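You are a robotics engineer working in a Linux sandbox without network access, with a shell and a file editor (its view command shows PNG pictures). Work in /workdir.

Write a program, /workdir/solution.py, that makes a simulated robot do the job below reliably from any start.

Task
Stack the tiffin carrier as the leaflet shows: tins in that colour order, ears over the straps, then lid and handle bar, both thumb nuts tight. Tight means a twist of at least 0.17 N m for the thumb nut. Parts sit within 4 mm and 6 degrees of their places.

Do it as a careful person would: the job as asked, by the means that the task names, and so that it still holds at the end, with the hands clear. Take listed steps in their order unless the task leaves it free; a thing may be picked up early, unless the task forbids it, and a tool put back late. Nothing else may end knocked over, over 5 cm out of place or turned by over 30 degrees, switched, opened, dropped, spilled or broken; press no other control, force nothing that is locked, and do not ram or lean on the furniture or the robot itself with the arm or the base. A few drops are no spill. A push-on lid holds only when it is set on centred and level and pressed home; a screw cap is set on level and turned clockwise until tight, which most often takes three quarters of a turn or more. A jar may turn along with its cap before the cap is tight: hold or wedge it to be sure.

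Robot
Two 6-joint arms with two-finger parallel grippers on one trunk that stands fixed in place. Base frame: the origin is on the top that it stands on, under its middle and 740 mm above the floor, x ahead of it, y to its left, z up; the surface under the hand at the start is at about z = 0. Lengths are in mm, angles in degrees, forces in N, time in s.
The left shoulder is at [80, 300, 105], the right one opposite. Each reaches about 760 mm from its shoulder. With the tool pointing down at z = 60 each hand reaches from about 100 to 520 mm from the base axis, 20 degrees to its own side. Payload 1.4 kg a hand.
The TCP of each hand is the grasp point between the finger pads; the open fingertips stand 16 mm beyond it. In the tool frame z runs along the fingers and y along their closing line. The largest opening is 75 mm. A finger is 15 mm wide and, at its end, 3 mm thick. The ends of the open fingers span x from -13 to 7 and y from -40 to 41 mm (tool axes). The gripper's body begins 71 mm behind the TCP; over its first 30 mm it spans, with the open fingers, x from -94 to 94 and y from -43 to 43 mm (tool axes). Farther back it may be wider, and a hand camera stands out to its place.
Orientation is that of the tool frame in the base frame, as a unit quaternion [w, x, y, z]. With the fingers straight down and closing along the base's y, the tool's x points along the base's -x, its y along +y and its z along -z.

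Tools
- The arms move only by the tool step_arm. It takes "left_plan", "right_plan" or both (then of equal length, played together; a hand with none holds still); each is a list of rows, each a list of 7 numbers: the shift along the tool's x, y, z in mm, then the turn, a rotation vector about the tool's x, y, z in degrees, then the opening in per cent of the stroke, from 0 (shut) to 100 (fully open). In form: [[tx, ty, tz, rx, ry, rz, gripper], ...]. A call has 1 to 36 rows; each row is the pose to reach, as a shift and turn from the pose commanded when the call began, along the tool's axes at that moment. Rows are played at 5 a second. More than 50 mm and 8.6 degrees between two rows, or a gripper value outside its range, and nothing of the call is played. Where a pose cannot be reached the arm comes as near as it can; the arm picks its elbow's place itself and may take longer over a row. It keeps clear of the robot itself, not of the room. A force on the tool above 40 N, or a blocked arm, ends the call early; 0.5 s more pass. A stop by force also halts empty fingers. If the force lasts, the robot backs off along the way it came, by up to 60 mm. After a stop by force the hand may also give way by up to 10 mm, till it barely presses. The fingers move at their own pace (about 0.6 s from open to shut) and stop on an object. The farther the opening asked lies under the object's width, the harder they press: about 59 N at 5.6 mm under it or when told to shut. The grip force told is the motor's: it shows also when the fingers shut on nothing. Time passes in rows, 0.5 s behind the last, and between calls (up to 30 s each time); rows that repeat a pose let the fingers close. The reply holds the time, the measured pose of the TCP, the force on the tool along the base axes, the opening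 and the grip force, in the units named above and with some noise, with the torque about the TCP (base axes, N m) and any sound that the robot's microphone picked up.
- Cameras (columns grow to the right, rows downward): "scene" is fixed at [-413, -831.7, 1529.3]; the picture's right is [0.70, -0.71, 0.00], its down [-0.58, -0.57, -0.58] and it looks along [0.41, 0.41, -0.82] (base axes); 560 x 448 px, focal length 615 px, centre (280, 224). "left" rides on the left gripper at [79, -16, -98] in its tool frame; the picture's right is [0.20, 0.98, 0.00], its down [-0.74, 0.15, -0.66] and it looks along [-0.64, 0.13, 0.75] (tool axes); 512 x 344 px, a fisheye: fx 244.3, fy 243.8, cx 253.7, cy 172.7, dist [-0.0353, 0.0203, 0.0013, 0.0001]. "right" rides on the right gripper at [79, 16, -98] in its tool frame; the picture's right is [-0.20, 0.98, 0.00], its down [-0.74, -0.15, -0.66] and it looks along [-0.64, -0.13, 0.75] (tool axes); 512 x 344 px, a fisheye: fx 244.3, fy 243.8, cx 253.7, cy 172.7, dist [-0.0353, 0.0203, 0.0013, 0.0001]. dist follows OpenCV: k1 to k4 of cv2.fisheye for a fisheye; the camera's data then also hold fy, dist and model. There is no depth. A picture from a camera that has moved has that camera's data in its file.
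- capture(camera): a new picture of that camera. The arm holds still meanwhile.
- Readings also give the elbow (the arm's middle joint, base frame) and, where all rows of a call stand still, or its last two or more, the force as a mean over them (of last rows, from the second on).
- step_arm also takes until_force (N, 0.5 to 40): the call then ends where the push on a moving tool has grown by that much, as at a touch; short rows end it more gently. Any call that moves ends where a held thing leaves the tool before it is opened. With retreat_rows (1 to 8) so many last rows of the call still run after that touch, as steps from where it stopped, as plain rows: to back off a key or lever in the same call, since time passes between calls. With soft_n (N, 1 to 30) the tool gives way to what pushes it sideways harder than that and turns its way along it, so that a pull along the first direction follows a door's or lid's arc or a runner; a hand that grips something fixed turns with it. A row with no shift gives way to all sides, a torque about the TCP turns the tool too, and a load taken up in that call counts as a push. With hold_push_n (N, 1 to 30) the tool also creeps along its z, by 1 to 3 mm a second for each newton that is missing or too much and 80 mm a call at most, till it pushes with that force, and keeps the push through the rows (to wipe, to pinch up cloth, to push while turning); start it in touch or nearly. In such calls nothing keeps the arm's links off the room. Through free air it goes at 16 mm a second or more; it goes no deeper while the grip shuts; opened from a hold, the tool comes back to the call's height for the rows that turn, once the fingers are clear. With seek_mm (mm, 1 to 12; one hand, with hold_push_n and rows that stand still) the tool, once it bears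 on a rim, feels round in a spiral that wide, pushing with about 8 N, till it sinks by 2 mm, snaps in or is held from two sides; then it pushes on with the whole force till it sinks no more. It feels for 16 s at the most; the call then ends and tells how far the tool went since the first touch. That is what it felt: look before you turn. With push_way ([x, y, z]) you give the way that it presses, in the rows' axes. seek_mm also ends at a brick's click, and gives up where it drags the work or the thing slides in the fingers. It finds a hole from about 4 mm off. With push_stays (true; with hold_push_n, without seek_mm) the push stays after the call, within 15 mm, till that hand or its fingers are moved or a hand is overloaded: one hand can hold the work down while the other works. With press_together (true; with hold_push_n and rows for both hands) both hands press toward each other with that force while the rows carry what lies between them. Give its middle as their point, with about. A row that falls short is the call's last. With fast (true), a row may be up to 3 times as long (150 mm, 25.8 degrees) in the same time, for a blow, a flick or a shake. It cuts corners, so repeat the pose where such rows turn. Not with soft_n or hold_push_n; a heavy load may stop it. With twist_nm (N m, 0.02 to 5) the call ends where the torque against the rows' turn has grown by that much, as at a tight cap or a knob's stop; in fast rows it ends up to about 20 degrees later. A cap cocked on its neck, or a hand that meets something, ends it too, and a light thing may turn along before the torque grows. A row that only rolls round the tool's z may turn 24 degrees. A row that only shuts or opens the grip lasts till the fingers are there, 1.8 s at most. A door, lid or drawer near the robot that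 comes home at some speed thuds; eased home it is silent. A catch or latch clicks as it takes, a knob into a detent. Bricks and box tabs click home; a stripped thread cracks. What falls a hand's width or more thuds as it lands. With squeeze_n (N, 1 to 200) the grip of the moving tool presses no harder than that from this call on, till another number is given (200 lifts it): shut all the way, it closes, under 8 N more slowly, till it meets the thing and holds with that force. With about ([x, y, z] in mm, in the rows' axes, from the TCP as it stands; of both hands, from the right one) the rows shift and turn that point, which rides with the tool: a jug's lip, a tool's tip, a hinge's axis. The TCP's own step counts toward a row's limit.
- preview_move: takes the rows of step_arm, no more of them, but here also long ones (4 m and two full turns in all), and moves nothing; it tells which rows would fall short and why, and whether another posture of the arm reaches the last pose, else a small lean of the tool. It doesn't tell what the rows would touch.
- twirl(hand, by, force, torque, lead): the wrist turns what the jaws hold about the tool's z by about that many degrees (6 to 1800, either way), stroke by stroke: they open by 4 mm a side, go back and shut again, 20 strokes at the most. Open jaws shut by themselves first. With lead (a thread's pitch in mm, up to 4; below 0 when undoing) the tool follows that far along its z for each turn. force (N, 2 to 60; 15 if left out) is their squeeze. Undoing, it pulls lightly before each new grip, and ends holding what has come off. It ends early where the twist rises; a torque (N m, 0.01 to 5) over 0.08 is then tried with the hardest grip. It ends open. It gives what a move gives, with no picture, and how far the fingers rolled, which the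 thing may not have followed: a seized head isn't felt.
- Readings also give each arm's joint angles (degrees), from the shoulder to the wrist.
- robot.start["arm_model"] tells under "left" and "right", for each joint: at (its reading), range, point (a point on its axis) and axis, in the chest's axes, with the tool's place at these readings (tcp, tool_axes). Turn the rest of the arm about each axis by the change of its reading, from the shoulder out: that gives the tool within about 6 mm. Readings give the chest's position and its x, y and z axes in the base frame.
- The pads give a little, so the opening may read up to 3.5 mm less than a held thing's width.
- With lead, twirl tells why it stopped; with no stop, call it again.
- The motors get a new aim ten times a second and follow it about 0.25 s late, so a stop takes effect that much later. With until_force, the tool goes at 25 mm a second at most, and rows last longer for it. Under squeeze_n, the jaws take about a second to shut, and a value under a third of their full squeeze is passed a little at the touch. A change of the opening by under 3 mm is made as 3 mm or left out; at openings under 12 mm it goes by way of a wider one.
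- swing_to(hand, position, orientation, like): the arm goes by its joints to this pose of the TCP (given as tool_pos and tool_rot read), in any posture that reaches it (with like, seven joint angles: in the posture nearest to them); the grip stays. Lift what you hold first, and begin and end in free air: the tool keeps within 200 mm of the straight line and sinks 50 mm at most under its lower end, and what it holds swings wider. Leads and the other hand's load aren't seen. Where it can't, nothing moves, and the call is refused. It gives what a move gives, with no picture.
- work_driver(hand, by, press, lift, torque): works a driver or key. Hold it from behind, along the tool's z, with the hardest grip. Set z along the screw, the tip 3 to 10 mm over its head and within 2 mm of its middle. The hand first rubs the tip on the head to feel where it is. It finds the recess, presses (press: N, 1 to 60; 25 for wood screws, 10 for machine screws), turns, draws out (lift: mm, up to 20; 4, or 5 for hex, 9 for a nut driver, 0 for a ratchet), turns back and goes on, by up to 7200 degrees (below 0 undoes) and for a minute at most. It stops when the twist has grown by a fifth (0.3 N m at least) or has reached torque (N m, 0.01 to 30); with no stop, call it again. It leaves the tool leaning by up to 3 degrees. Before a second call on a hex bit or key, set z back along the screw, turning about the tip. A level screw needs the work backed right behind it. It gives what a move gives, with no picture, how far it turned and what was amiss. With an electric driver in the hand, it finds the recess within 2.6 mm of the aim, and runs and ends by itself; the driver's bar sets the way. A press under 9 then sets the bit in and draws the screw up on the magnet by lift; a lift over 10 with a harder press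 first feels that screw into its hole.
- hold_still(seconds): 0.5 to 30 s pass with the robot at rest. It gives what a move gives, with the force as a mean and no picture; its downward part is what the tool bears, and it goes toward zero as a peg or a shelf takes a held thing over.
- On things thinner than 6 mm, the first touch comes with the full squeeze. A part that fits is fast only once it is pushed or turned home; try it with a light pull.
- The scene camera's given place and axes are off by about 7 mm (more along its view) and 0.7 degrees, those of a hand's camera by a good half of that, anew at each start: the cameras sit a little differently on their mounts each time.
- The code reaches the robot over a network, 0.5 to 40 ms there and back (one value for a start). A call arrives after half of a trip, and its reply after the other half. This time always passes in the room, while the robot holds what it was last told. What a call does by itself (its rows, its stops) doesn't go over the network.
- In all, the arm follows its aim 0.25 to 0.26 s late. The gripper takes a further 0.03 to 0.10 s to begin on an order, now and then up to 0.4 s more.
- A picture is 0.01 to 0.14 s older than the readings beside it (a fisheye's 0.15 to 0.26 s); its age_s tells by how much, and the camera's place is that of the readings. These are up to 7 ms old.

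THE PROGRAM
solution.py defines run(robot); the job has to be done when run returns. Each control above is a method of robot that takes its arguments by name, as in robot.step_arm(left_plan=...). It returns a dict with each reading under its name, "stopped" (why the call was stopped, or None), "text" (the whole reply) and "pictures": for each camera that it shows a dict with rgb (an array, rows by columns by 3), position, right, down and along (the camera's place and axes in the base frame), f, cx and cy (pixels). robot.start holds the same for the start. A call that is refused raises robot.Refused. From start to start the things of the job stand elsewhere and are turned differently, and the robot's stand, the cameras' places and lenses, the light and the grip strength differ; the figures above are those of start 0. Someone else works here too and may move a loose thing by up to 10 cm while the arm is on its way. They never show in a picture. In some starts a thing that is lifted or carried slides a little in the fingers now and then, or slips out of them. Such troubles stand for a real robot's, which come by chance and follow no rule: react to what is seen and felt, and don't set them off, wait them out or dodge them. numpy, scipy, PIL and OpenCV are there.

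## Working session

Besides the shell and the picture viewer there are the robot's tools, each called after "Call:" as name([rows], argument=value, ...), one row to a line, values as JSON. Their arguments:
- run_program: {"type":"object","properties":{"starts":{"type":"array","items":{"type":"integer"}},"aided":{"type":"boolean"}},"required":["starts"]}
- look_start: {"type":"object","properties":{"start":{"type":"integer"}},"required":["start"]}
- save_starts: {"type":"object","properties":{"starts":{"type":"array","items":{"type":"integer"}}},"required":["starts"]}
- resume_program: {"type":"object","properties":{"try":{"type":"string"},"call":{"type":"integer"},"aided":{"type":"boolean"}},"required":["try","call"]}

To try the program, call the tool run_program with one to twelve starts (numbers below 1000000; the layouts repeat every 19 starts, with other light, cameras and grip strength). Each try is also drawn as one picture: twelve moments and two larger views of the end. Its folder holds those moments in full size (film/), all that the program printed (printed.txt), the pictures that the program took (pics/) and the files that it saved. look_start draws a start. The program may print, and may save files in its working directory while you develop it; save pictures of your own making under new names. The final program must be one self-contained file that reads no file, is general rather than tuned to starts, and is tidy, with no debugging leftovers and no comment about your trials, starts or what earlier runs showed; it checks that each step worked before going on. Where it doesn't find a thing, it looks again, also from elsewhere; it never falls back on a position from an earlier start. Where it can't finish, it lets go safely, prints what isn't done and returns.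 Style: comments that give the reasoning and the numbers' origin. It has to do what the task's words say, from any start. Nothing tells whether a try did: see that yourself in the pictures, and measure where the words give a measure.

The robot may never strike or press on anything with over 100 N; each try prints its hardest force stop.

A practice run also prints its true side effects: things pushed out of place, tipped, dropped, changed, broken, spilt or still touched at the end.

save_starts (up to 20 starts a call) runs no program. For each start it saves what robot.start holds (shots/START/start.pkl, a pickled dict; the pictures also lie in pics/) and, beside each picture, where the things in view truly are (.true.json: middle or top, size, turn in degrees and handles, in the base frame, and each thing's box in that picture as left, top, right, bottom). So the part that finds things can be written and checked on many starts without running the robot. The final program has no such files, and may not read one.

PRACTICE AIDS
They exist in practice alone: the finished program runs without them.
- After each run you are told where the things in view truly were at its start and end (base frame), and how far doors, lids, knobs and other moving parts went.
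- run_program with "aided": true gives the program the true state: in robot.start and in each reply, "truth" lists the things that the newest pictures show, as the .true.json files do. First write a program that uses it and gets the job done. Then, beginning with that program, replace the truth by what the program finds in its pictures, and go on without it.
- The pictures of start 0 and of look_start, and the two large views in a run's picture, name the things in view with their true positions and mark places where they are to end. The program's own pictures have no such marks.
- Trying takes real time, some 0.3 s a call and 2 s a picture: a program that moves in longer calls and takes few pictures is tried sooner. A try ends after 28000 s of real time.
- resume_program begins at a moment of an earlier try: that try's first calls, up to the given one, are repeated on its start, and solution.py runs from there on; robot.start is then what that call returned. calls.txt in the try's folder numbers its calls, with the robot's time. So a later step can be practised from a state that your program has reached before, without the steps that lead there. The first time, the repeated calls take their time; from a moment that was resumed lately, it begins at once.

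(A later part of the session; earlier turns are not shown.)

```bash
cd /workdir && cat src/c_view.py src/d_find.py
```

```text
# ---------------------------------------------------------------- pictures

def traits(rgb):
    """Per colour, how much it is what each kind of edge has on its inner side (ANY has no such trait)."""
    r, g, b = rgb[..., 0], rgb[..., 1], rgb[..., 2]
    top, low = np.maximum(np.maximum(r, g), b), np.minimum(np.minimum(r, g), b)
    # The constants in the divisors keep the grain of dark pixels from passing for colour.
    light = 0.5 * np.log(np.maximum(r + g + b, 0) + 30)
    gold = np.minimum(r, g)
    return np.stack([0 * r, -light, light, (low - top) / (top + 20),
                     np.maximum(g - np.maximum(r, b), 0) / (g + 20), (gold - b) / (gold + 20)], -1)


def contrast(inner, outer, kind):
    """How well the colours on an edge's two sides suit its kind: about 0.1 or more at a clear edge."""
    kind = np.broadcast_to(kind, inner.shape[:-1])
    signed = np.take_along_axis(traits(inner) - traits(outer), kind[..., None], -1)[..., 0]
    plain = np.abs(inner - outer).sum(-1) / ((inner + outer).sum(-1) + 60)
    return np.where(kind == ANY, plain, signed)


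# A finger in the tool frame, measured in the other hand's pictures: at each z, the x of its back edge
# and its thickness. Its front edge, on the camera's side, runs straight.
FINGER = [(16, -5, 2.5), (-10, -30, 6.5), (-35, -62, 16), (-42, -94, 19), (-62, -94, 22)]
FINGER_FRONT = 7.0


def finger_hulls(opening):
    """Convex pieces of the gripper in the tool frame, as its own and the other hand's camera show it."""
    hulls = [[[x, y, z] for x in (-94, 7) for y in (-48, 48) for z in (-62, -110)]]
    for side in (-1, 1):
        for piece in (FINGER[:2], FINGER[1:3], FINGER[2:]):
            hulls.append([[x, side * (opening / 2 + y), z] for z, back, thick in piece
                          for x in (back, FINGER_FRONT) for y in (0, thick)])
    return [np.array(h, float) for h in hulls]


class View:
    """One picture of a hand camera. T is the camera's pose in the base frame, as best known."""

    def __init__(self, picture, gain=1.0):
        self.rgb = cv2.GaussianBlur(picture["rgb"].astype(np.float32) * np.float32(gain), (0, 0), 0.6)
        self.focal = np.array([picture["f"], picture["fy"]])
        self.centre = np.array([picture["cx"], picture["cy"]])
        self.bend = np.r_[np.asarray(picture["dist"])[::-1], 1.0]
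        axes = np.array([picture["right"], picture["down"], picture["along"]]).T
        self.T = pose(Rotation.from_matrix(axes).as_matrix(), picture["position"])
        rows, columns = np.indices(self.rgb.shape[:2])
        # The lens's image circle ends about 262 px from the centre.
        self.free = (np.hypot(columns - self.centre[0], rows - self.centre[1]) < 256).astype(np.uint8)
        self.free[:3] = self.free[-3:] = self.free[:, :3] = self.free[:, -3:] = 0

    def mask_gripper(self, mount, opening):
        for hull in finger_hulls(opening):
            corners = apply(inv(mount), hull)
            for face in ConvexHull(corners).simplices:
                rim = np.concatenate([np.linspace(corners[face[i - 1]], corners[face[i]], 6) for i in range(3)])
                outline = np.round(self.pixels(rim)).astype(np.int32)
                cv2.fillPoly(self.free, [outline], 0)
                cv2.polylines(self.free, [outline], True, 0, 4)

    def pixels(self, points):
        """Where points given in the camera's own frame show."""
        off = np.maximum(np.hypot(points[..., 0], points[..., 1]), 1e-9)
        angle = np.arctan2(off, points[..., 2])
        scale = angle * np.polyval(self.bend, np.minimum(angle, 1.6) ** 2) / off
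        return points[..., :2] * scale[..., None] * self.focal + self.centre

    def project(self, points):
        return self.pixels((np.asarray(points, float) - self.T[:3, 3]) @ self.T[:3, :3])

    def on_level(self, uv, z):
        """The point at height z that a pixel shows; NaN above the horizon."""
        m = (np.asarray(uv, float) - self.centre) / self.focal
        angle = bent = np.maximum(np.linalg.norm(m, axis=-1, keepdims=True), 1e-9)
        for _ in range(5):
            angle = bent / np.polyval(self.bend, angle ** 2)
        ray = np.concatenate([m * np.sin(angle) / bent, np.cos(angle)], -1) @ self.T[:3, :3].T
        reach = (z - self.T[2, 3]) / ray[..., 2:]
        return self.T[:3, 3] + ray * np.where(reach > 0, reach, np.nan)

    def shows(self, uv):
        at = np.clip(np.round(np.nan_to_num(uv)), 0, np.array(self.free.shape[::-1]) - 1).astype(int)
        return self.free[at[..., 1], at[..., 0]] > 0

    def colours(self, uv, how=cv2.INTER_LINEAR):
        spots = np.asarray(uv, np.float32).reshape(-1, 2)
        grid = np.pad(spots, ((0, 1024 - len(spots) % 1024), (0, 0))).reshape(-1, 1024, 2)
        found = cv2.remap(self.rgb, grid, None, how, borderMode=cv2.BORDER_REPLICATE)
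        return found.reshape(-1, 3)[:len(spots)].reshape(np.shape(uv)[:-1] + (3,))

    def patch(self, T, rows):
        """The colours at those of a part's points that the picture shows."""
        uv = self.project(apply(T, rows[:, :3]))
        return self.colours(uv)[self.shows(uv)]

    def lay(self, rows, T):
        """Pixels and outward picture normals of edge samples of a part at T (one pose or many)."""
        M = inv(self.T) @ T
        uv, ahead, off = (self.pixels(apply(M, rows[:, :3] + 0.1 * step))
                          for step in (0, rows[:, 3:6], rows[:, 6:9]))
        normal = unit(ahead - uv)[..., ::-1] * [1, -1]
        return uv, normal * np.where(((off - uv) * normal).sum(-1, keepdims=True) < 0, -1, 1)

    def slopes(self, rows, T, normal):
        """How far (px, outward) each edge sample moves for each component of a nudge of its part."""
        uv = self.project(apply(T, rows[:, None, :3] + 0.01 * np.vstack([np.zeros(3), np.eye(3)])))
        shift = ((uv[:, 1:] - uv[:, :1]) * normal[:, None]).sum(-1) / 0.01
        return np.c_[shift, np.radians(np.cross(rows[:, :3], shift))]

    def rate(self, rows, uv, normal, width):
        """Per edge sample, from 0 to 1, whether the picture has such an edge within width pixels."""
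        fit = contrast(self.colours(uv - width * normal), self.colours(uv + width * normal), rows[:, 9].astype(int))
        return np.clip(fit / 0.2, -0.3, 1) * self.shows(uv)

    def trace(self, kinds, uv, normal, reach):
        """For each edge sample the offset (px, outward) of the likeliest edge near it, and its strength."""
        steps = np.arange(-reach - 2, reach + 2.1, 0.5)
        spots = uv[:, None] + steps[:, None] * normal[:, None]
        beside = (normal[:, ::-1] * [1, -1])[:, None]
        profile = sum(self.colours(spots + k * beside, cv2.INTER_CUBIC) for k in (-1, 0, 1)) / 3
        slope = np.linalg.norm(profile[:, 4:-2] - profile[:, 2:-4], axis=-1)
        suits = np.clip(np.max([share * contrast(profile[:, :-6], profile[:, 6:], kind) for kind, share in kinds], 0) / 0.06, 0, 1)
        strength = (slope / (slope + 12) * suits)[:, 1:-1]
        before, here, after = slope[:, :-2], slope[:, 1:-1], slope[:, 2:]
        offset = steps[4:-4] + 0.25 * (after - before) / np.maximum(2 * here - before - after, 1e-6)
        strength = strength * ((here >= before) & (here > after)) * self.shows(spots[:, 4:-4])
        best = np.argmax(strength * np.exp(-(steps[4:-4] / reach) ** 2), axis=1)[:, None]
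        return np.take_along_axis(offset, best, 1)[:, 0], np.take_along_axis(strength, best, 1)[:, 0]


# ---------------------------------------------------------------- finding parts in a picture

class Sighting:
    """A part's pose as fitted to one picture's edges.

    T: the pose; weight: how firmly the edges fix a nudge of it (inverse covariance); pull: the nudge that they
    would still make but for the expectation; count: edge samples in view; share: how many of them were found.
    """

    def __init__(self, view, shape, T, spread, blockers, reaches=(6, 4, 3, 2, 2), expected=None, lenient=False):
        expected = T if expected is None else expected
        stiffness = np.linalg.inv(spread)
        self.T, self.count, self.share, self.merit = T, 0, 0.0, 0.0
        for reach in reaches:
            rows, uv, normal = in_view(view, shape, self.T, blockers)
            if len(rows) < 10:
                return
            # A lenient fit is for a part that is known to be there, but may have any colour behind it.
            kinds = [(rows[:, 9:].astype(int), 1)] + lenient * [(ANY, 0.6)]
            offset, strength = view.trace(kinds, uv, normal, reach)
            slopes = view.slopes(rows, self.T, normal)
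            sure = rows[:, 9] != ANY
            back, step = gap(self.T, expected), np.zeros(6)
            # The band in which edges count narrows from pass to pass, so that strangers drop out.
            for band in np.linspace(reach / 2, max(reach / 5, 0.5), 5):
                # 0.35 px is the scatter of a clear edge about the fitted outline.
                trust = strength * np.where(sure, 1, 0.4) / (1 + ((offset - slopes @ step) / band) ** 2) ** 2 / 0.35 ** 2
                self.weight = slopes.T @ (slopes * trust[:, None])
                step = np.linalg.solve(self.weight + stiffness, slopes.T @ (trust * offset) + stiffness @ back)
            self.T = self.T @ nudge(step)
        left = offset - slopes @ step
        self.pull = np.linalg.solve(self.weight + 1e-4 * np.eye(6), slopes.T @ (trust * left))
        self.rows, self.found = rows, (np.abs(left) < 0.9) & (strength > 0.2)
        groups = [self.found[group] for group in shape.groups(rows)]
        self.count = sum(map(len, groups))
        # Two samples are allowed each group, so that one of which little shows doesn't decide.
        self.share = min((group.sum() + 2) / (len(group) + 2) for group in groups)
        self.merit = (strength * np.exp(-(left / 0.7) ** 2) * np.where(sure, 1, 0.4)).sum() / np.where(sure, 1, 0.4).sum()

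    def align(self, T, shape):
        """Of the turns about the part's own axis that don't change its look, restate it for the one nearest to T."""
        degrees = heading((inv(self.T) @ T)[:3, 0])
        degrees = degrees if shape.round else 180.0 * round(degrees / 180)
        self.T = self.T @ upright(0 * UP, degrees)
        back = carry(upright(0 * UP, -degrees))
        self.weight, self.pull = back @ self.weight @ back.T, back @ self.pull
        self.rows[:, :3] = self.rows[:, :3] @ back[:3, :3].T


def in_view(view, shape, T, blockers):
    """The edge samples of a part at T that the picture should show, with their pixels and normals."""
    eye = apply(inv(T), view.T[:3, 3])
    rows = shape.edges(eye)
    uv, normal = view.lay(rows, T)
    keep = view.shows(uv)
    if keep.any():
        points = apply(T, rows[:, :3])
        for solid in shape.solids:
            keep &= ~solid.hides(eye, rows[:, :3], -0.3)
        for solid in blockers:
            keep &= ~solid.hides(view.T[:3, 3], points, 0.4)
    return rows[keep], uv[keep], normal[keep]


def best_of(view, rows, poses, width, count=1):
    """The poses at which the picture has most of these edges."""
    score = view.rate(rows, *view.lay(rows, poses), width).sum(-1)
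    return poses[np.argsort(-score)[:count]]


def fit_near(view, shape, T, doubt, blockers, lenient=False):
    """The best fit of a part that is at T but for this doubt (a covariance); None if too little of it shows."""
    rows, _, normal = in_view(view, shape, T, blockers)
    telling = rows[np.any(shape.groups(rows), axis=0)]
    if len(telling) < 18:
        return None
    slopes = view.slopes(rows, T, normal)
    blur = np.sqrt(((slopes @ doubt) * slopes).sum(1).max())
    loose = 4 * doubt + spread_of(1, 0.5, 0.3, 1)
    best = Sighting(view, shape, T, loose, blockers, (8, 6, 4, 3, 2, 2) if blur > 2 else (4, 3, 2, 2), T, lenient)

    def or_better(guesses):
        others = [Sighting(view, shape, guess, loose, blockers, (4, 3, 2, 2), T, lenient) for guess in guesses]
        return max(best, *others, key=lambda sighting: sighting.merit * min(sighting.count, len(telling)))

    if best.share < 0.85 and blur > 1:
        tries = T @ nudge(CHANCE.multivariate_normal(np.zeros(6), 2 * doubt, 2000, check_valid="ignore"))
        best = or_better(best_of(view, telling[::1 + len(telling) // 100], tries, 1.8, 4))
    if lenient and shape is TIN:
        # A grip turns a tin by some degrees. Its rim fits at any turn: only the sides of an ear tell which it is.
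        ears = rows[(np.abs(rows[:, 0]) > TIN.WALL + 1) & (np.abs(rows[:, 7]) > 0.9)]
        best = or_better(best_of(view, ears, best.T @ upright(0 * UP, np.arange(-15, 15, 0.25)), 1.5))
    return best if best.count >= 18 else None


def outline_peaks(view, shape, level, middle, span, count):
    """Scores and places of the best matches of a part's outline, as it lies level with its underside at `level`.

    The picture is redrawn as seen from above, where the outline has the same size everywhere.
    """
    pitch, rows = 1.25, shape.outline
    steps = np.arange(-span - 80, span + 80, pitch)
    spots = np.stack([*np.meshgrid(middle[0] + steps, middle[1] + steps), np.zeros((len(steps),) * 2)], -1)
    spots[..., 2] = level + rows[0, 2]
    uv = view.project(spots).astype(np.float32)
    top = traits(cv2.remap(view.rgb, uv, None, cv2.INTER_LINEAR)).astype(np.float32)
    shown = view.shows(uv)
    slopes = {}
    for kind in set(rows[:, 9].astype(int)):
        smooth = cv2.GaussianBlur(top[..., kind], (0, 0), 0.7)
        dx, dy = (cv2.Sobel(smooth, cv2.CV_32F, *order, scale=1 / 8) for order in ((1, 0), (0, 1)))
        # Any edge that is clearly above the grain (0.012 a pixel) counts alike; only its direction matters.
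        scale = shown / (np.hypot(dx, dy) + np.float32(0.012))
        slopes[kind] = dx * scale, dy * scale

    @lru_cache(maxsize=None)
    def answer(kind, angle):
        way = flat(angle).astype(np.float32)
        agree = np.maximum(-(slopes[kind][0] * way[0] + slopes[kind][1] * way[1]), 0) ** 3
        return np.pad(cv2.dilate(agree, np.ones((5, 5), np.uint8))[::2, ::2], 40)

    size, peaks = (len(steps) + 1) // 2, []
    for yaw in np.arange(0, 180, 4.0) if shape is BAR else [0.0]:
        score = np.zeros((size, size), np.float32)
        for row in rows:
            column, line_ = np.round(spin(2, yaw)[:2] @ row[:3] / pitch / 2).astype(int) + 40
            angle = round((heading(row[6:9]) + yaw) / 22.5) % 16 * 22.5
            score += answer(int(row[9]), angle)[line_:line_ + size, column:column + size]
        score = cv2.blur(score, (2, 2)) / len(rows)
        for at in np.argwhere((score > 0.15) & (score == cv2.dilate(score, np.ones((9, 9), np.uint8)))):
            peaks.append((float(score[tuple(at)]), upright([*spots[tuple(2 * at)][:2] - pitch, level], yaw)))
    return distinct(peaks, count)


def distinct(peaks, count):
    """The best few of scored poses that lie at different places."""
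    kept = []
    for score, T in sorted(peaks, key=lambda peak: -peak[0]):
        if len(kept) < count and all(apart(T[:3, 3], other[:3, 3]) > 20 for _, other in kept):
            kept.append((score, T))
    return kept


def spread_of(level, height, lean, turn):
    """Covariance of a nudge from its standard deviations: across, upward (mm), in tilt and in turn (degrees)."""
    return np.diag(np.array([level, level, height, lean, lean, turn], float) ** 2)


def work_out(view, shape, T, blockers):
    """The sighting that a match of the outline at T leads to, with the part's turn or tilt settled."""
    if shape is NUT:
        return work_out_nut(view, T[:3, 3], blockers)
    if shape not in (TIN, FRAME):
        return Sighting(view, shape, T, spread_of(20, 20, 4, 10), blockers, (10, 8, 6, 4, 3, 2, 2))
    # The round outline first, then the turn at which ears or straps show best. The frame stands on the table.
    height, lean = (20, 4) if shape is TIN else (3, 0.4)
    T = Sighting(view, shape, T, spread_of(20, height, lean, 0.1), blockers, (8, 5, 3)).T
    turns = [T @ upright(0 * UP, yaw) for yaw in np.arange(0, 180, 2.0)]
    rated = [view.rate(*in_view(view, shape, turn, ()), 1.5) for turn in turns]
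    best = np.argsort([-(score - 0.3).sum() for score in rated])[:3]
    seen = [Sighting(view, shape, turns[i], spread_of(20, height, lean, 10), blockers, (4, 3, 2, 2)) for i in best]
    if shape is FRAME:
        seen += filter(None, [fit_near(view, shape, turns[best[0]], spread_of(1, 2, 0.4, 2), blockers)])
    return max(seen, key=TIN.ears if shape is TIN else lambda sighting: sighting.merit)


def brass_peaks(view):
    """Where patches of brass of a nut's size are. Wood has under 0.3 of that trait, brass about 0.55."""
    _, _, stats, middles = cv2.connectedComponentsWithStats((traits(view.rgb)[..., BRASS] > 0.41) * view.free)
    points = view.on_level(middles, 14.0)
    area = stats[:, cv2.CC_STAT_AREA] * (np.linalg.norm(points - view.T[:3, 3], axis=1) / view.focal[0]) ** 2
    # A nut shows 290 square mm from the side and 560 at most.
    return [(1.0, upright(point)) for point in points[(area > 200) & (area < 800)]]


def work_out_nut(view, middle, blockers):
    """A nut may lie any way up: its shadow for each way is laid over the patch, and the best ones are fitted."""
    eye, index = view.T[:3, 3], np.arange(160)
    span = 17 * view.focal[0] / np.linalg.norm(middle - eye)
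    uv = view.project(middle) + np.mgrid[-1:1:25j, -1:1:25j].reshape(2, -1).T * span
    behind = view.on_level(uv, -30.0)
    brass = np.clip((traits(view.colours(uv))[:, BRASS] - 0.39) / 0.1, -1, 1)
    # Axes spread evenly over the sphere, by the golden angle.
    axes = spin(2, 137.5 * index) @ spin(1, np.degrees(np.arccos(1 - 2 * index / index[-1])))
    poses = pose(axes, middle - axes @ NUT.MIDDLE)
    cover = [brass[np.any([solid.moved(T).hides(eye, behind, 0) for solid in NUT.solids], axis=0)].sum() for T in poses]
    guesses = []
    for T in poses[np.argsort(cover)[:-50:-1]]:
        if all(T[:3, 2] @ other[:3, 2] < 0.88 for other in guesses):
            guesses.append(T)
    seen = [Sighting(view, NUT, T, spread_of(3, 3, 20, 0.1), blockers, (4, 3, 2, 2)) for T in guesses[:10]]
    # From the side, a flipped nut looks much the same, but one upside down is unlikely.
    return max(seen, key=lambda sighting: sighting.merit * sighting.share - 0.08 * (tilt(sighting.T) > 105))


def leaflet_peaks(view):
    """The likeliest places of the leaflet, which stands at the back of the table and faces the robot."""
    x, y, yaw = np.mgrid[420:640:10, -400:400:10, -24:25:6].reshape(3, -1)
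    poses = upright(np.c_[x, y, 0 * x], yaw)
    poses = poses[view.shows(view.project((poses @ LEAFLET.SHEET @ [*LEAFLET.LID_AT, 0, 1])[:, :3]))]
    return [(1.0, T) for T in best_of(view, LEAFLET.outline[::2], poses, 5, 3)] if len(poses) else []
```

```bash
cd /workdir && cat src/e_arm.py
```

```text
# ---------------------------------------------------------------- arms

OPEN = 75.0


class Setback(Exception):
    """A step did not work out; the message says how."""


class Halted(Setback):
    """A move ended early."""


class Body:
    """Something whose pose T, in the frame of its parent (None: the table's), is being estimated."""

    def __init__(self, parent, T):
        self.parent, self.T, self.at = parent, T, None

    def place(self):
        return self.T if self.parent is None else self.parent.place() @ self.T

    def middle(self):
        return self.place()[:3, 3]

    def twists(self):
        """How each of its unknowns moves it: shifts of the table's origin over turns, one column each."""
        return carry(self.place())

    def correct(self, step):
        self.T = self.T @ nudge(step)


def carry(T):
    """The matrix that restates a small nudge of T as a shift and turn in the frame that T is given in."""
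    R = T[:3, :3]
    return np.block([[R, np.radians(np.cross(T[:3, 3], R.T).T)], [np.zeros((3, 3)), R]])


@lru_cache(maxsize=None)
def hand_balls(opening, camera_side):
    """The fingers, the gripper's body, the wrist and the camera on its stalk, in the tool frame."""
    z, back, thick = np.array(FINGER[::-1], float).T
    balls = []
    for at in (14.8, 10, 4, -4, -14, -26, -38, -52):
        radius, rear = np.interp(at, z, thick) / 2, np.interp(at, z, back)
        across = np.linspace(rear + radius, FINGER_FRONT - radius, 4 if at > 0 else 5)
        balls.append(beads([[x, s * (opening / 2 + radius), at] for x in across for s in BOTH], radius))
    return np.vstack(balls + [beads([[x, y, -82] for x in (-76, -44, -11) for y in (-28, 0, 28)], 22),
                              beads([[-44, 0, -120], [-44, 0, -155]], 31),
                              beads([[x, camera_side * 16, -108] for x in range(15, 75, 12)], 7),
                              beads([[88, camera_side * 16, -108]], 19)])


class Arm(Body):
    """One arm: its motors, and what is known of how its true pose differs from the readings.

    Its unknowns are each joint's offset, its bend under weight, and its play at present. Its parent is its
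    stand, and its camera a body on it. All three are worked out from what the camera sees.
    """
    # Standard deviations: the offsets (degrees) follow from the 2 to 6 degrees that the tool may be off, the
    # bend (degrees per N m) and the play (degrees) are those of light geared joints.
    OFFSET = np.array([0.6, 0.6, 0.6, 3.0, 2.0, 4.0])
    BEND = np.array([0.0, 0.04, 0.07, 0.3, 0.5, 0.5])
    PLAY = np.array([0.11, 0.04, 0.05, 0.07, 0.09, 0.07])
    STIFFNESS = np.array([1.4, 1.4, 1.4, 0.17, 0.17, 0.17])  # N m for each degree that a joint is behind its aim
    LINK_BALLS = 14

    def __init__(self, robot, hand):
        self.robot, self.hand, self.chain = robot, hand, Chain(robot.start, hand)
        super().__init__(Body(None, pose(None, self.chain.base)), None)
        self.offset, self.bend, self.play = np.zeros(6), self.BEND.copy(), np.zeros(6)
        self.sent, self.in_step = read_pose(robot.start, hand), False
        self.q = self.chain.solve(self.sent)
        self.travelled, self.opening, self.width = np.zeros(6), OPEN, OPEN
        self.friction, self.sag = np.zeros(6), np.zeros(6)
        self.held, self.other, self.reply = None, None, robot.start
        self.reserved = []  # if any, the postures that the other arm has to leave free instead of the present one
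        self.lens = View(robot.start["pictures"][hand])
        self.camera = Body(self, inv(self.sent) @ self.lens.T)
        # The gripper is a neutral dark grey, so its colour in the picture is the camera's cast.
        whole = self.lens.free.copy()
        self.lens.mask_gripper(self.camera.T, OPEN)
        greys = self.lens.rgb[cv2.erode(whole - self.lens.free, np.ones((31, 31), np.uint8)) > 0] + 1
        self.gain = 1 / np.median(greys / greys.mean(1, keepdims=True), axis=0)

    # ---- where it truly is

    def bent(self, q):
        return q + self.offset + self.play + self.bend * self.chain.burden(q)

    def stand(self):
        return self.parent.T @ pose(None, -self.chain.base)

    def place(self, q=None):
        return self.stand() @ self.chain.forward(self.bent(self.q if q is None else q))

    def posture(self, T):
        """The motors' angles at which the tool truly is at T (one pose or many)."""
        q = self.chain.solve(inv(self.stand()) @ T)
        return 2 * q - self.bent(q - self.offset) - self.offset

    def twists(self):
        _, points, axes = self.chain.frames(self.bent(self.q))
        turns = carry(self.stand()) @ np.c_[np.radians(np.cross(points, axes)), axes].T
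        return np.hstack([turns, turns * self.chain.burden(self.q), turns])

    def correct(self, step):
        self.offset, self.bend, self.play = np.array([self.offset, self.bend, self.play]) + step.reshape(3, 6)

    def balls(self, q, opening):
        """Centres and radii of balls that fill the hand and, in the last LINK_BALLS, the links."""
        T, points, axes = self.chain.frames(self.bent(q))
        foot, shoulder, elbow, pitch, wrist, _ = np.moveaxis(points, -2, 0)
        links = [wrist + 55 * axes[..., 4, :], wrist, *np.linspace(pitch, elbow, 6),
                 *np.linspace(elbow, shoulder, 6)[1:], foot + 30 * UP]
        hand = hand_balls(round(opening), int(np.sign(self.camera.T[1, 3])))
        centres = np.concatenate([apply(T, hand[:, :3]), np.stack(links, -2)], -2)
        return apply(self.stand(), centres), np.r_[hand[:, 3], 36, 40, [45] * 11, 65]

    def hulls(self):
        """What of this arm may stand in the other camera's way."""
        return ([Hull(apply(self.place(), corners)) for corners in finger_hulls(self.width)]
                + [Solid(centre, [radius] * 3, True) for centre, radius in zip(*self.balls(self.q, self.width)) if radius > 15])

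    # ---- talking to the robot

    def read(self, reply):
        self.reply, self.width = reply, reply[self.hand + "_gripper_width"]
        q = self.chain.solve(read_pose(reply, self.hand))
        self.travelled += np.abs(q - self.q)
        self.q = q

    def note(self, reply):
        """Take in a reply. False if the call fell short: then either arm may have dropped the pose last commanded."""
        short = reply.get("stopped") or any("out of reach" in key for key in reply)
        for arm in (self, self.other) if short else ():
            arm.read(reply)
            arm.in_step = False
        self.read(reply)
        return not short

    def picture(self):
        # A fisheye's picture is up to 0.26 s old, and the arm is 0.26 s late.
        self.note(self.robot.hold_still(seconds=0.5))
        view = View(self.robot.capture(camera=self.hand)["pictures"][self.hand], self.gain)
        view.mask_gripper(self.camera.T, self.width)
        return view

    def regain_step(self):
        """Rows count from the pose last commanded, which isn't told after a stop: command one anew."""
        self.sent = self.chain.forward(self.q + self.sag)
        x, y, z, w = Rotation.from_matrix(self.sent[:3, :3]).as_quat()
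        try:
            self.in_step = self.note(self.robot.swing_to(hand=self.hand, position=self.sent[:3, 3].tolist(),
                                                         orientation=[w, x, y, z], like=self.feels("joint angles").tolist()))
        except self.robot.Refused:
            self.sent = self.chain.forward(self.q)

    def send(self, aims, opening=None, **options):
        """Play motor angles as rows, splitting any step that is too long for one."""
        if not self.in_step:
            self.regain_step()
        self.opening = self.opening if opening is None else opening
        last, rows = self.chain.solve(self.sent), []
        for aim in aims:
            step = gap(*self.chain.forward(np.array([last, aim])))
            pieces = 1 + int(max(np.linalg.norm(step[:3]) / 47, np.linalg.norm(step[3:]) / 8.2))
            rows += list(np.linspace(last, aim, pieces + 1)[1:])
            last = aim
        for poses in np.array_split(self.chain.forward(np.array(rows)), 1 + (len(rows) - 1) // 36):
            plan = np.c_[gap(self.sent, poses), np.full(len(poses), 100 * self.opening / OPEN)].round(5)
            self.sent = poses[-1]
            if not self.note(self.robot.step_arm(**{self.hand + "_plan": plan.tolist()}, **options)):
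                raise Halted("a move of the %s arm fell short (%s)" % (self.hand, self.reply["stopped"] or "out of reach"))

    def grip(self, opening, **options):
        self.opening = opening
        self.note(self.robot.step_arm(**{self.hand + "_plan": [[0] * 6 + [100 * opening / OPEN]] * 2}, **options))

    def grips(self, shape):
        """Whether the fingers stand as far apart as on such a part. The pads give by up to 3.5 mm."""
        return max(shape.width - 4.5, 1) < self.width < shape.width + 6

    # ---- moving against friction

    def band(self, q):
        """How far (degrees) each joint stays behind its aim: friction, which grows with the load on it."""
        usual = np.array([0.3, 0.28, 0.58, 0.58, 0.5, 0.45]) + [0, 0.065, 0, 0, 0, 0] * np.abs(self.chain.burden(q))
        return usual + self.friction

    def lead(self, postures, ways, rate, **options):
        """Aim each joint ahead by its friction, and by its sag under the load; learn both from the miss, at this rate."""
        self.send(postures + self.sag + self.band(postures) * ways, **options)
        # Friction and load keep a joint up to 3 degrees from its aim.
        if rate and np.abs(postures[-1] - self.q).max() > 6:
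            self.in_step = False
            raise Halted("the %s arm didn't get where it was sent" % self.hand)
        short = rate * np.clip(postures[-1] - self.q, -0.8, 0.8)
        self.friction = np.clip(self.friction + short * ways[-1], -0.2, 0.5)
        self.sag = np.clip(self.sag + short * bool(self.held), -1.2, 1.2)

    def follow(self, postures, free=True, **options):
        """Go through these postures. Unless it is in free air, a miss says nothing of the arm."""
        way, ways = np.zeros(6), []
        for step in np.diff(postures, axis=0, prepend=[self.q]):
            way = np.clip(way + step / 0.15, -1, 1)
            ways.append(way)
        self.lead(postures, np.array(ways), 0.1 * free, **options)

    def line(self, goal, stride=8.0, start=None):
        """Postures that take the tool straight to a pose, so many mm a row."""
        start = self.place() if start is None else start
        step = gap(start, goal)
        count = 1 + int(max(np.linalg.norm(step[:3]) / stride, np.linalg.norm(step[3:]) / 4))
        postures = self.posture(start @ nudge(np.linspace(0, step, count + 1)[1:]))
        if self.chain.margin(postures).min() < 1:
            raise Setback("a straight move lies beyond the arm's reach")
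        return postures

    def glide(self, goal, stride=8.0, **options):
        self.follow(self.line(goal, stride), **options)

    def settle(self, goal, tolerance):
        """Every call lands about 1 mm off, anew each time: call again until the readings say it is there."""
        urge = np.zeros(6)
        for _ in range(12):
            miss = gap(self.place(), goal)
            if np.linalg.norm(miss[:3]) < tolerance and np.linalg.norm(miss[3:]) < 1.0:
                break
            self.follow(self.line(goal) + urge, free=False)
            # A joint that stays short is aimed farther each time, until it has passed its goal.
            short = self.posture(goal) - self.q
            urge = np.clip(urge * (urge * short > 0) + 0.3 * short, -1, 1)
        say("settle", _, miss)  # dev
        if np.linalg.norm(miss[:3]) > 12:
            raise Setback("the %s hand is held up by something" % self.hand)

    # ---- finer than a call lands
    #
    # A joint that is aimed at where it stands stays there, as friction swallows the scatter of the call. So a held
    # part is first edged into place above its goal, and then lowered by the shoulder alone.

    def landing(self, goal, points):
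        """Where the shoulder alone would bring these points of the held part, against the part being at goal.

        Returns the shoulder's angle to go; the misses that would be left, in goal's axes: of the points (mm), then of
        the part's tilt (degrees); and how each joint's degree changes them.
        """
        parts = inv(goal) @ self.place(self.q + 0.1 * np.vstack([np.zeros(6), np.eye(6)])) @ self.held.T
        off = np.concatenate([apply(parts, points) - points, np.degrees(parts[:, None, :3, 2] - UP)], axis=1)
        off[1:] = (off[1:] - off[0]) / 0.1
        shoulder = -off[:, :-1, 2].mean(1) / off[2, :-1, 2].mean()
        off = off + shoulder[:, None, None] * off[2]
        return shoulder[0], off[0], off[1:]

    def per_degree(self):
        """How far (mm) a degree of the shoulder lowers the hand."""
        return -self.chain.jacobian(self.q)[2, 1]

    def above(self, T, height):
        """The pose from which the shoulder alone lowers the tool to T."""
        return self.place(self.posture(T) - np.eye(6)[1] * height / self.per_degree())

    def aim(self, goal, points, slack, hover):
        """Edge the held part, hovering so high, to where it would land within slack. Returns how far off it began."""
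        scale = np.vstack([np.tile([*slack, 1.5], (len(points), 1)), [2.5] * 3])
        errors = []
        for _ in range(25):
            shoulder, miss, slopes = self.landing(goal, points)
            height = shoulder * self.per_degree()
            errors.append(np.linalg.norm(miss / scale, axis=1).max())
            if errors[-1] < 1 and abs(height - hover) < 3:
                break
            if len(errors) >= 12 and min(errors[-12:]) > 3:
                say("aim", np.round(errors, 1).tolist(), "h %.1f" % height)  # dev
                raise Setback("the %s is caught on something" % self.held.name)
            # The wrist's joints are the ones to use: their steps are the finest at the tool.
            A = (slopes / scale).reshape(6, -1)
            step = -np.linalg.solve(A @ A.T + 0.8 * np.diag([30, 1e3, 10, 1, 1, 1]), A @ (miss / scale).ravel())
            step[1] = (height - hover) / self.per_degree() * (abs(height - hover) > 2)
            self.lead((self.q + step)[None], np.clip(step / 0.1, -1, 1)[None], 0.25)
        say("aim", np.round(errors, 1).tolist(), "h %.1f" % height)  # dev
        return errors[0] if len(errors) > 1 else 0.0

    def dip(self, depth):
        """Lower the hand by the shoulder alone, or raise it."""
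        shoulder = np.eye(6)[1:2]
        self.lead(self.q + depth / self.per_degree() * shoulder * [[0.4], [0.75], [1]], np.sign(depth) * shoulder, 0)

    def can_glide(self, goal):
        return min(self.chain.margin(self.q), self.chain.margin(self.posture(goal))) > 2

    def rise(self, height, free=False):
        """Straight up; but by the shoulder alone where the tool can't keep its turn up there."""
        goal = raised(self.place(), height)
        if self.can_glide(goal):
            self.glide(goal, free=free)
        else:
            self.dip(-height)

    def press(self, force):
        """Push on what the fingertips touch with this force (N), by aiming each soft joint beyond where it stands."""
        step = np.degrees(self.chain.jacobian(self.q)[:3]).T @ force / 1000 / self.STIFFNESS
        # Across the fingers the wrist gives 11 mm for each newton, and the hand would go that far if it slid off.
        step *= min(1, 65 / np.linalg.norm(self.chain.jacobian(self.q)[:3] @ step))
        self.follow(self.q + np.linspace(0, step, 7)[1:], free=False)

    def feels(self, reading):
        return np.array(self.reply[self.hand + "_" + reading])
```

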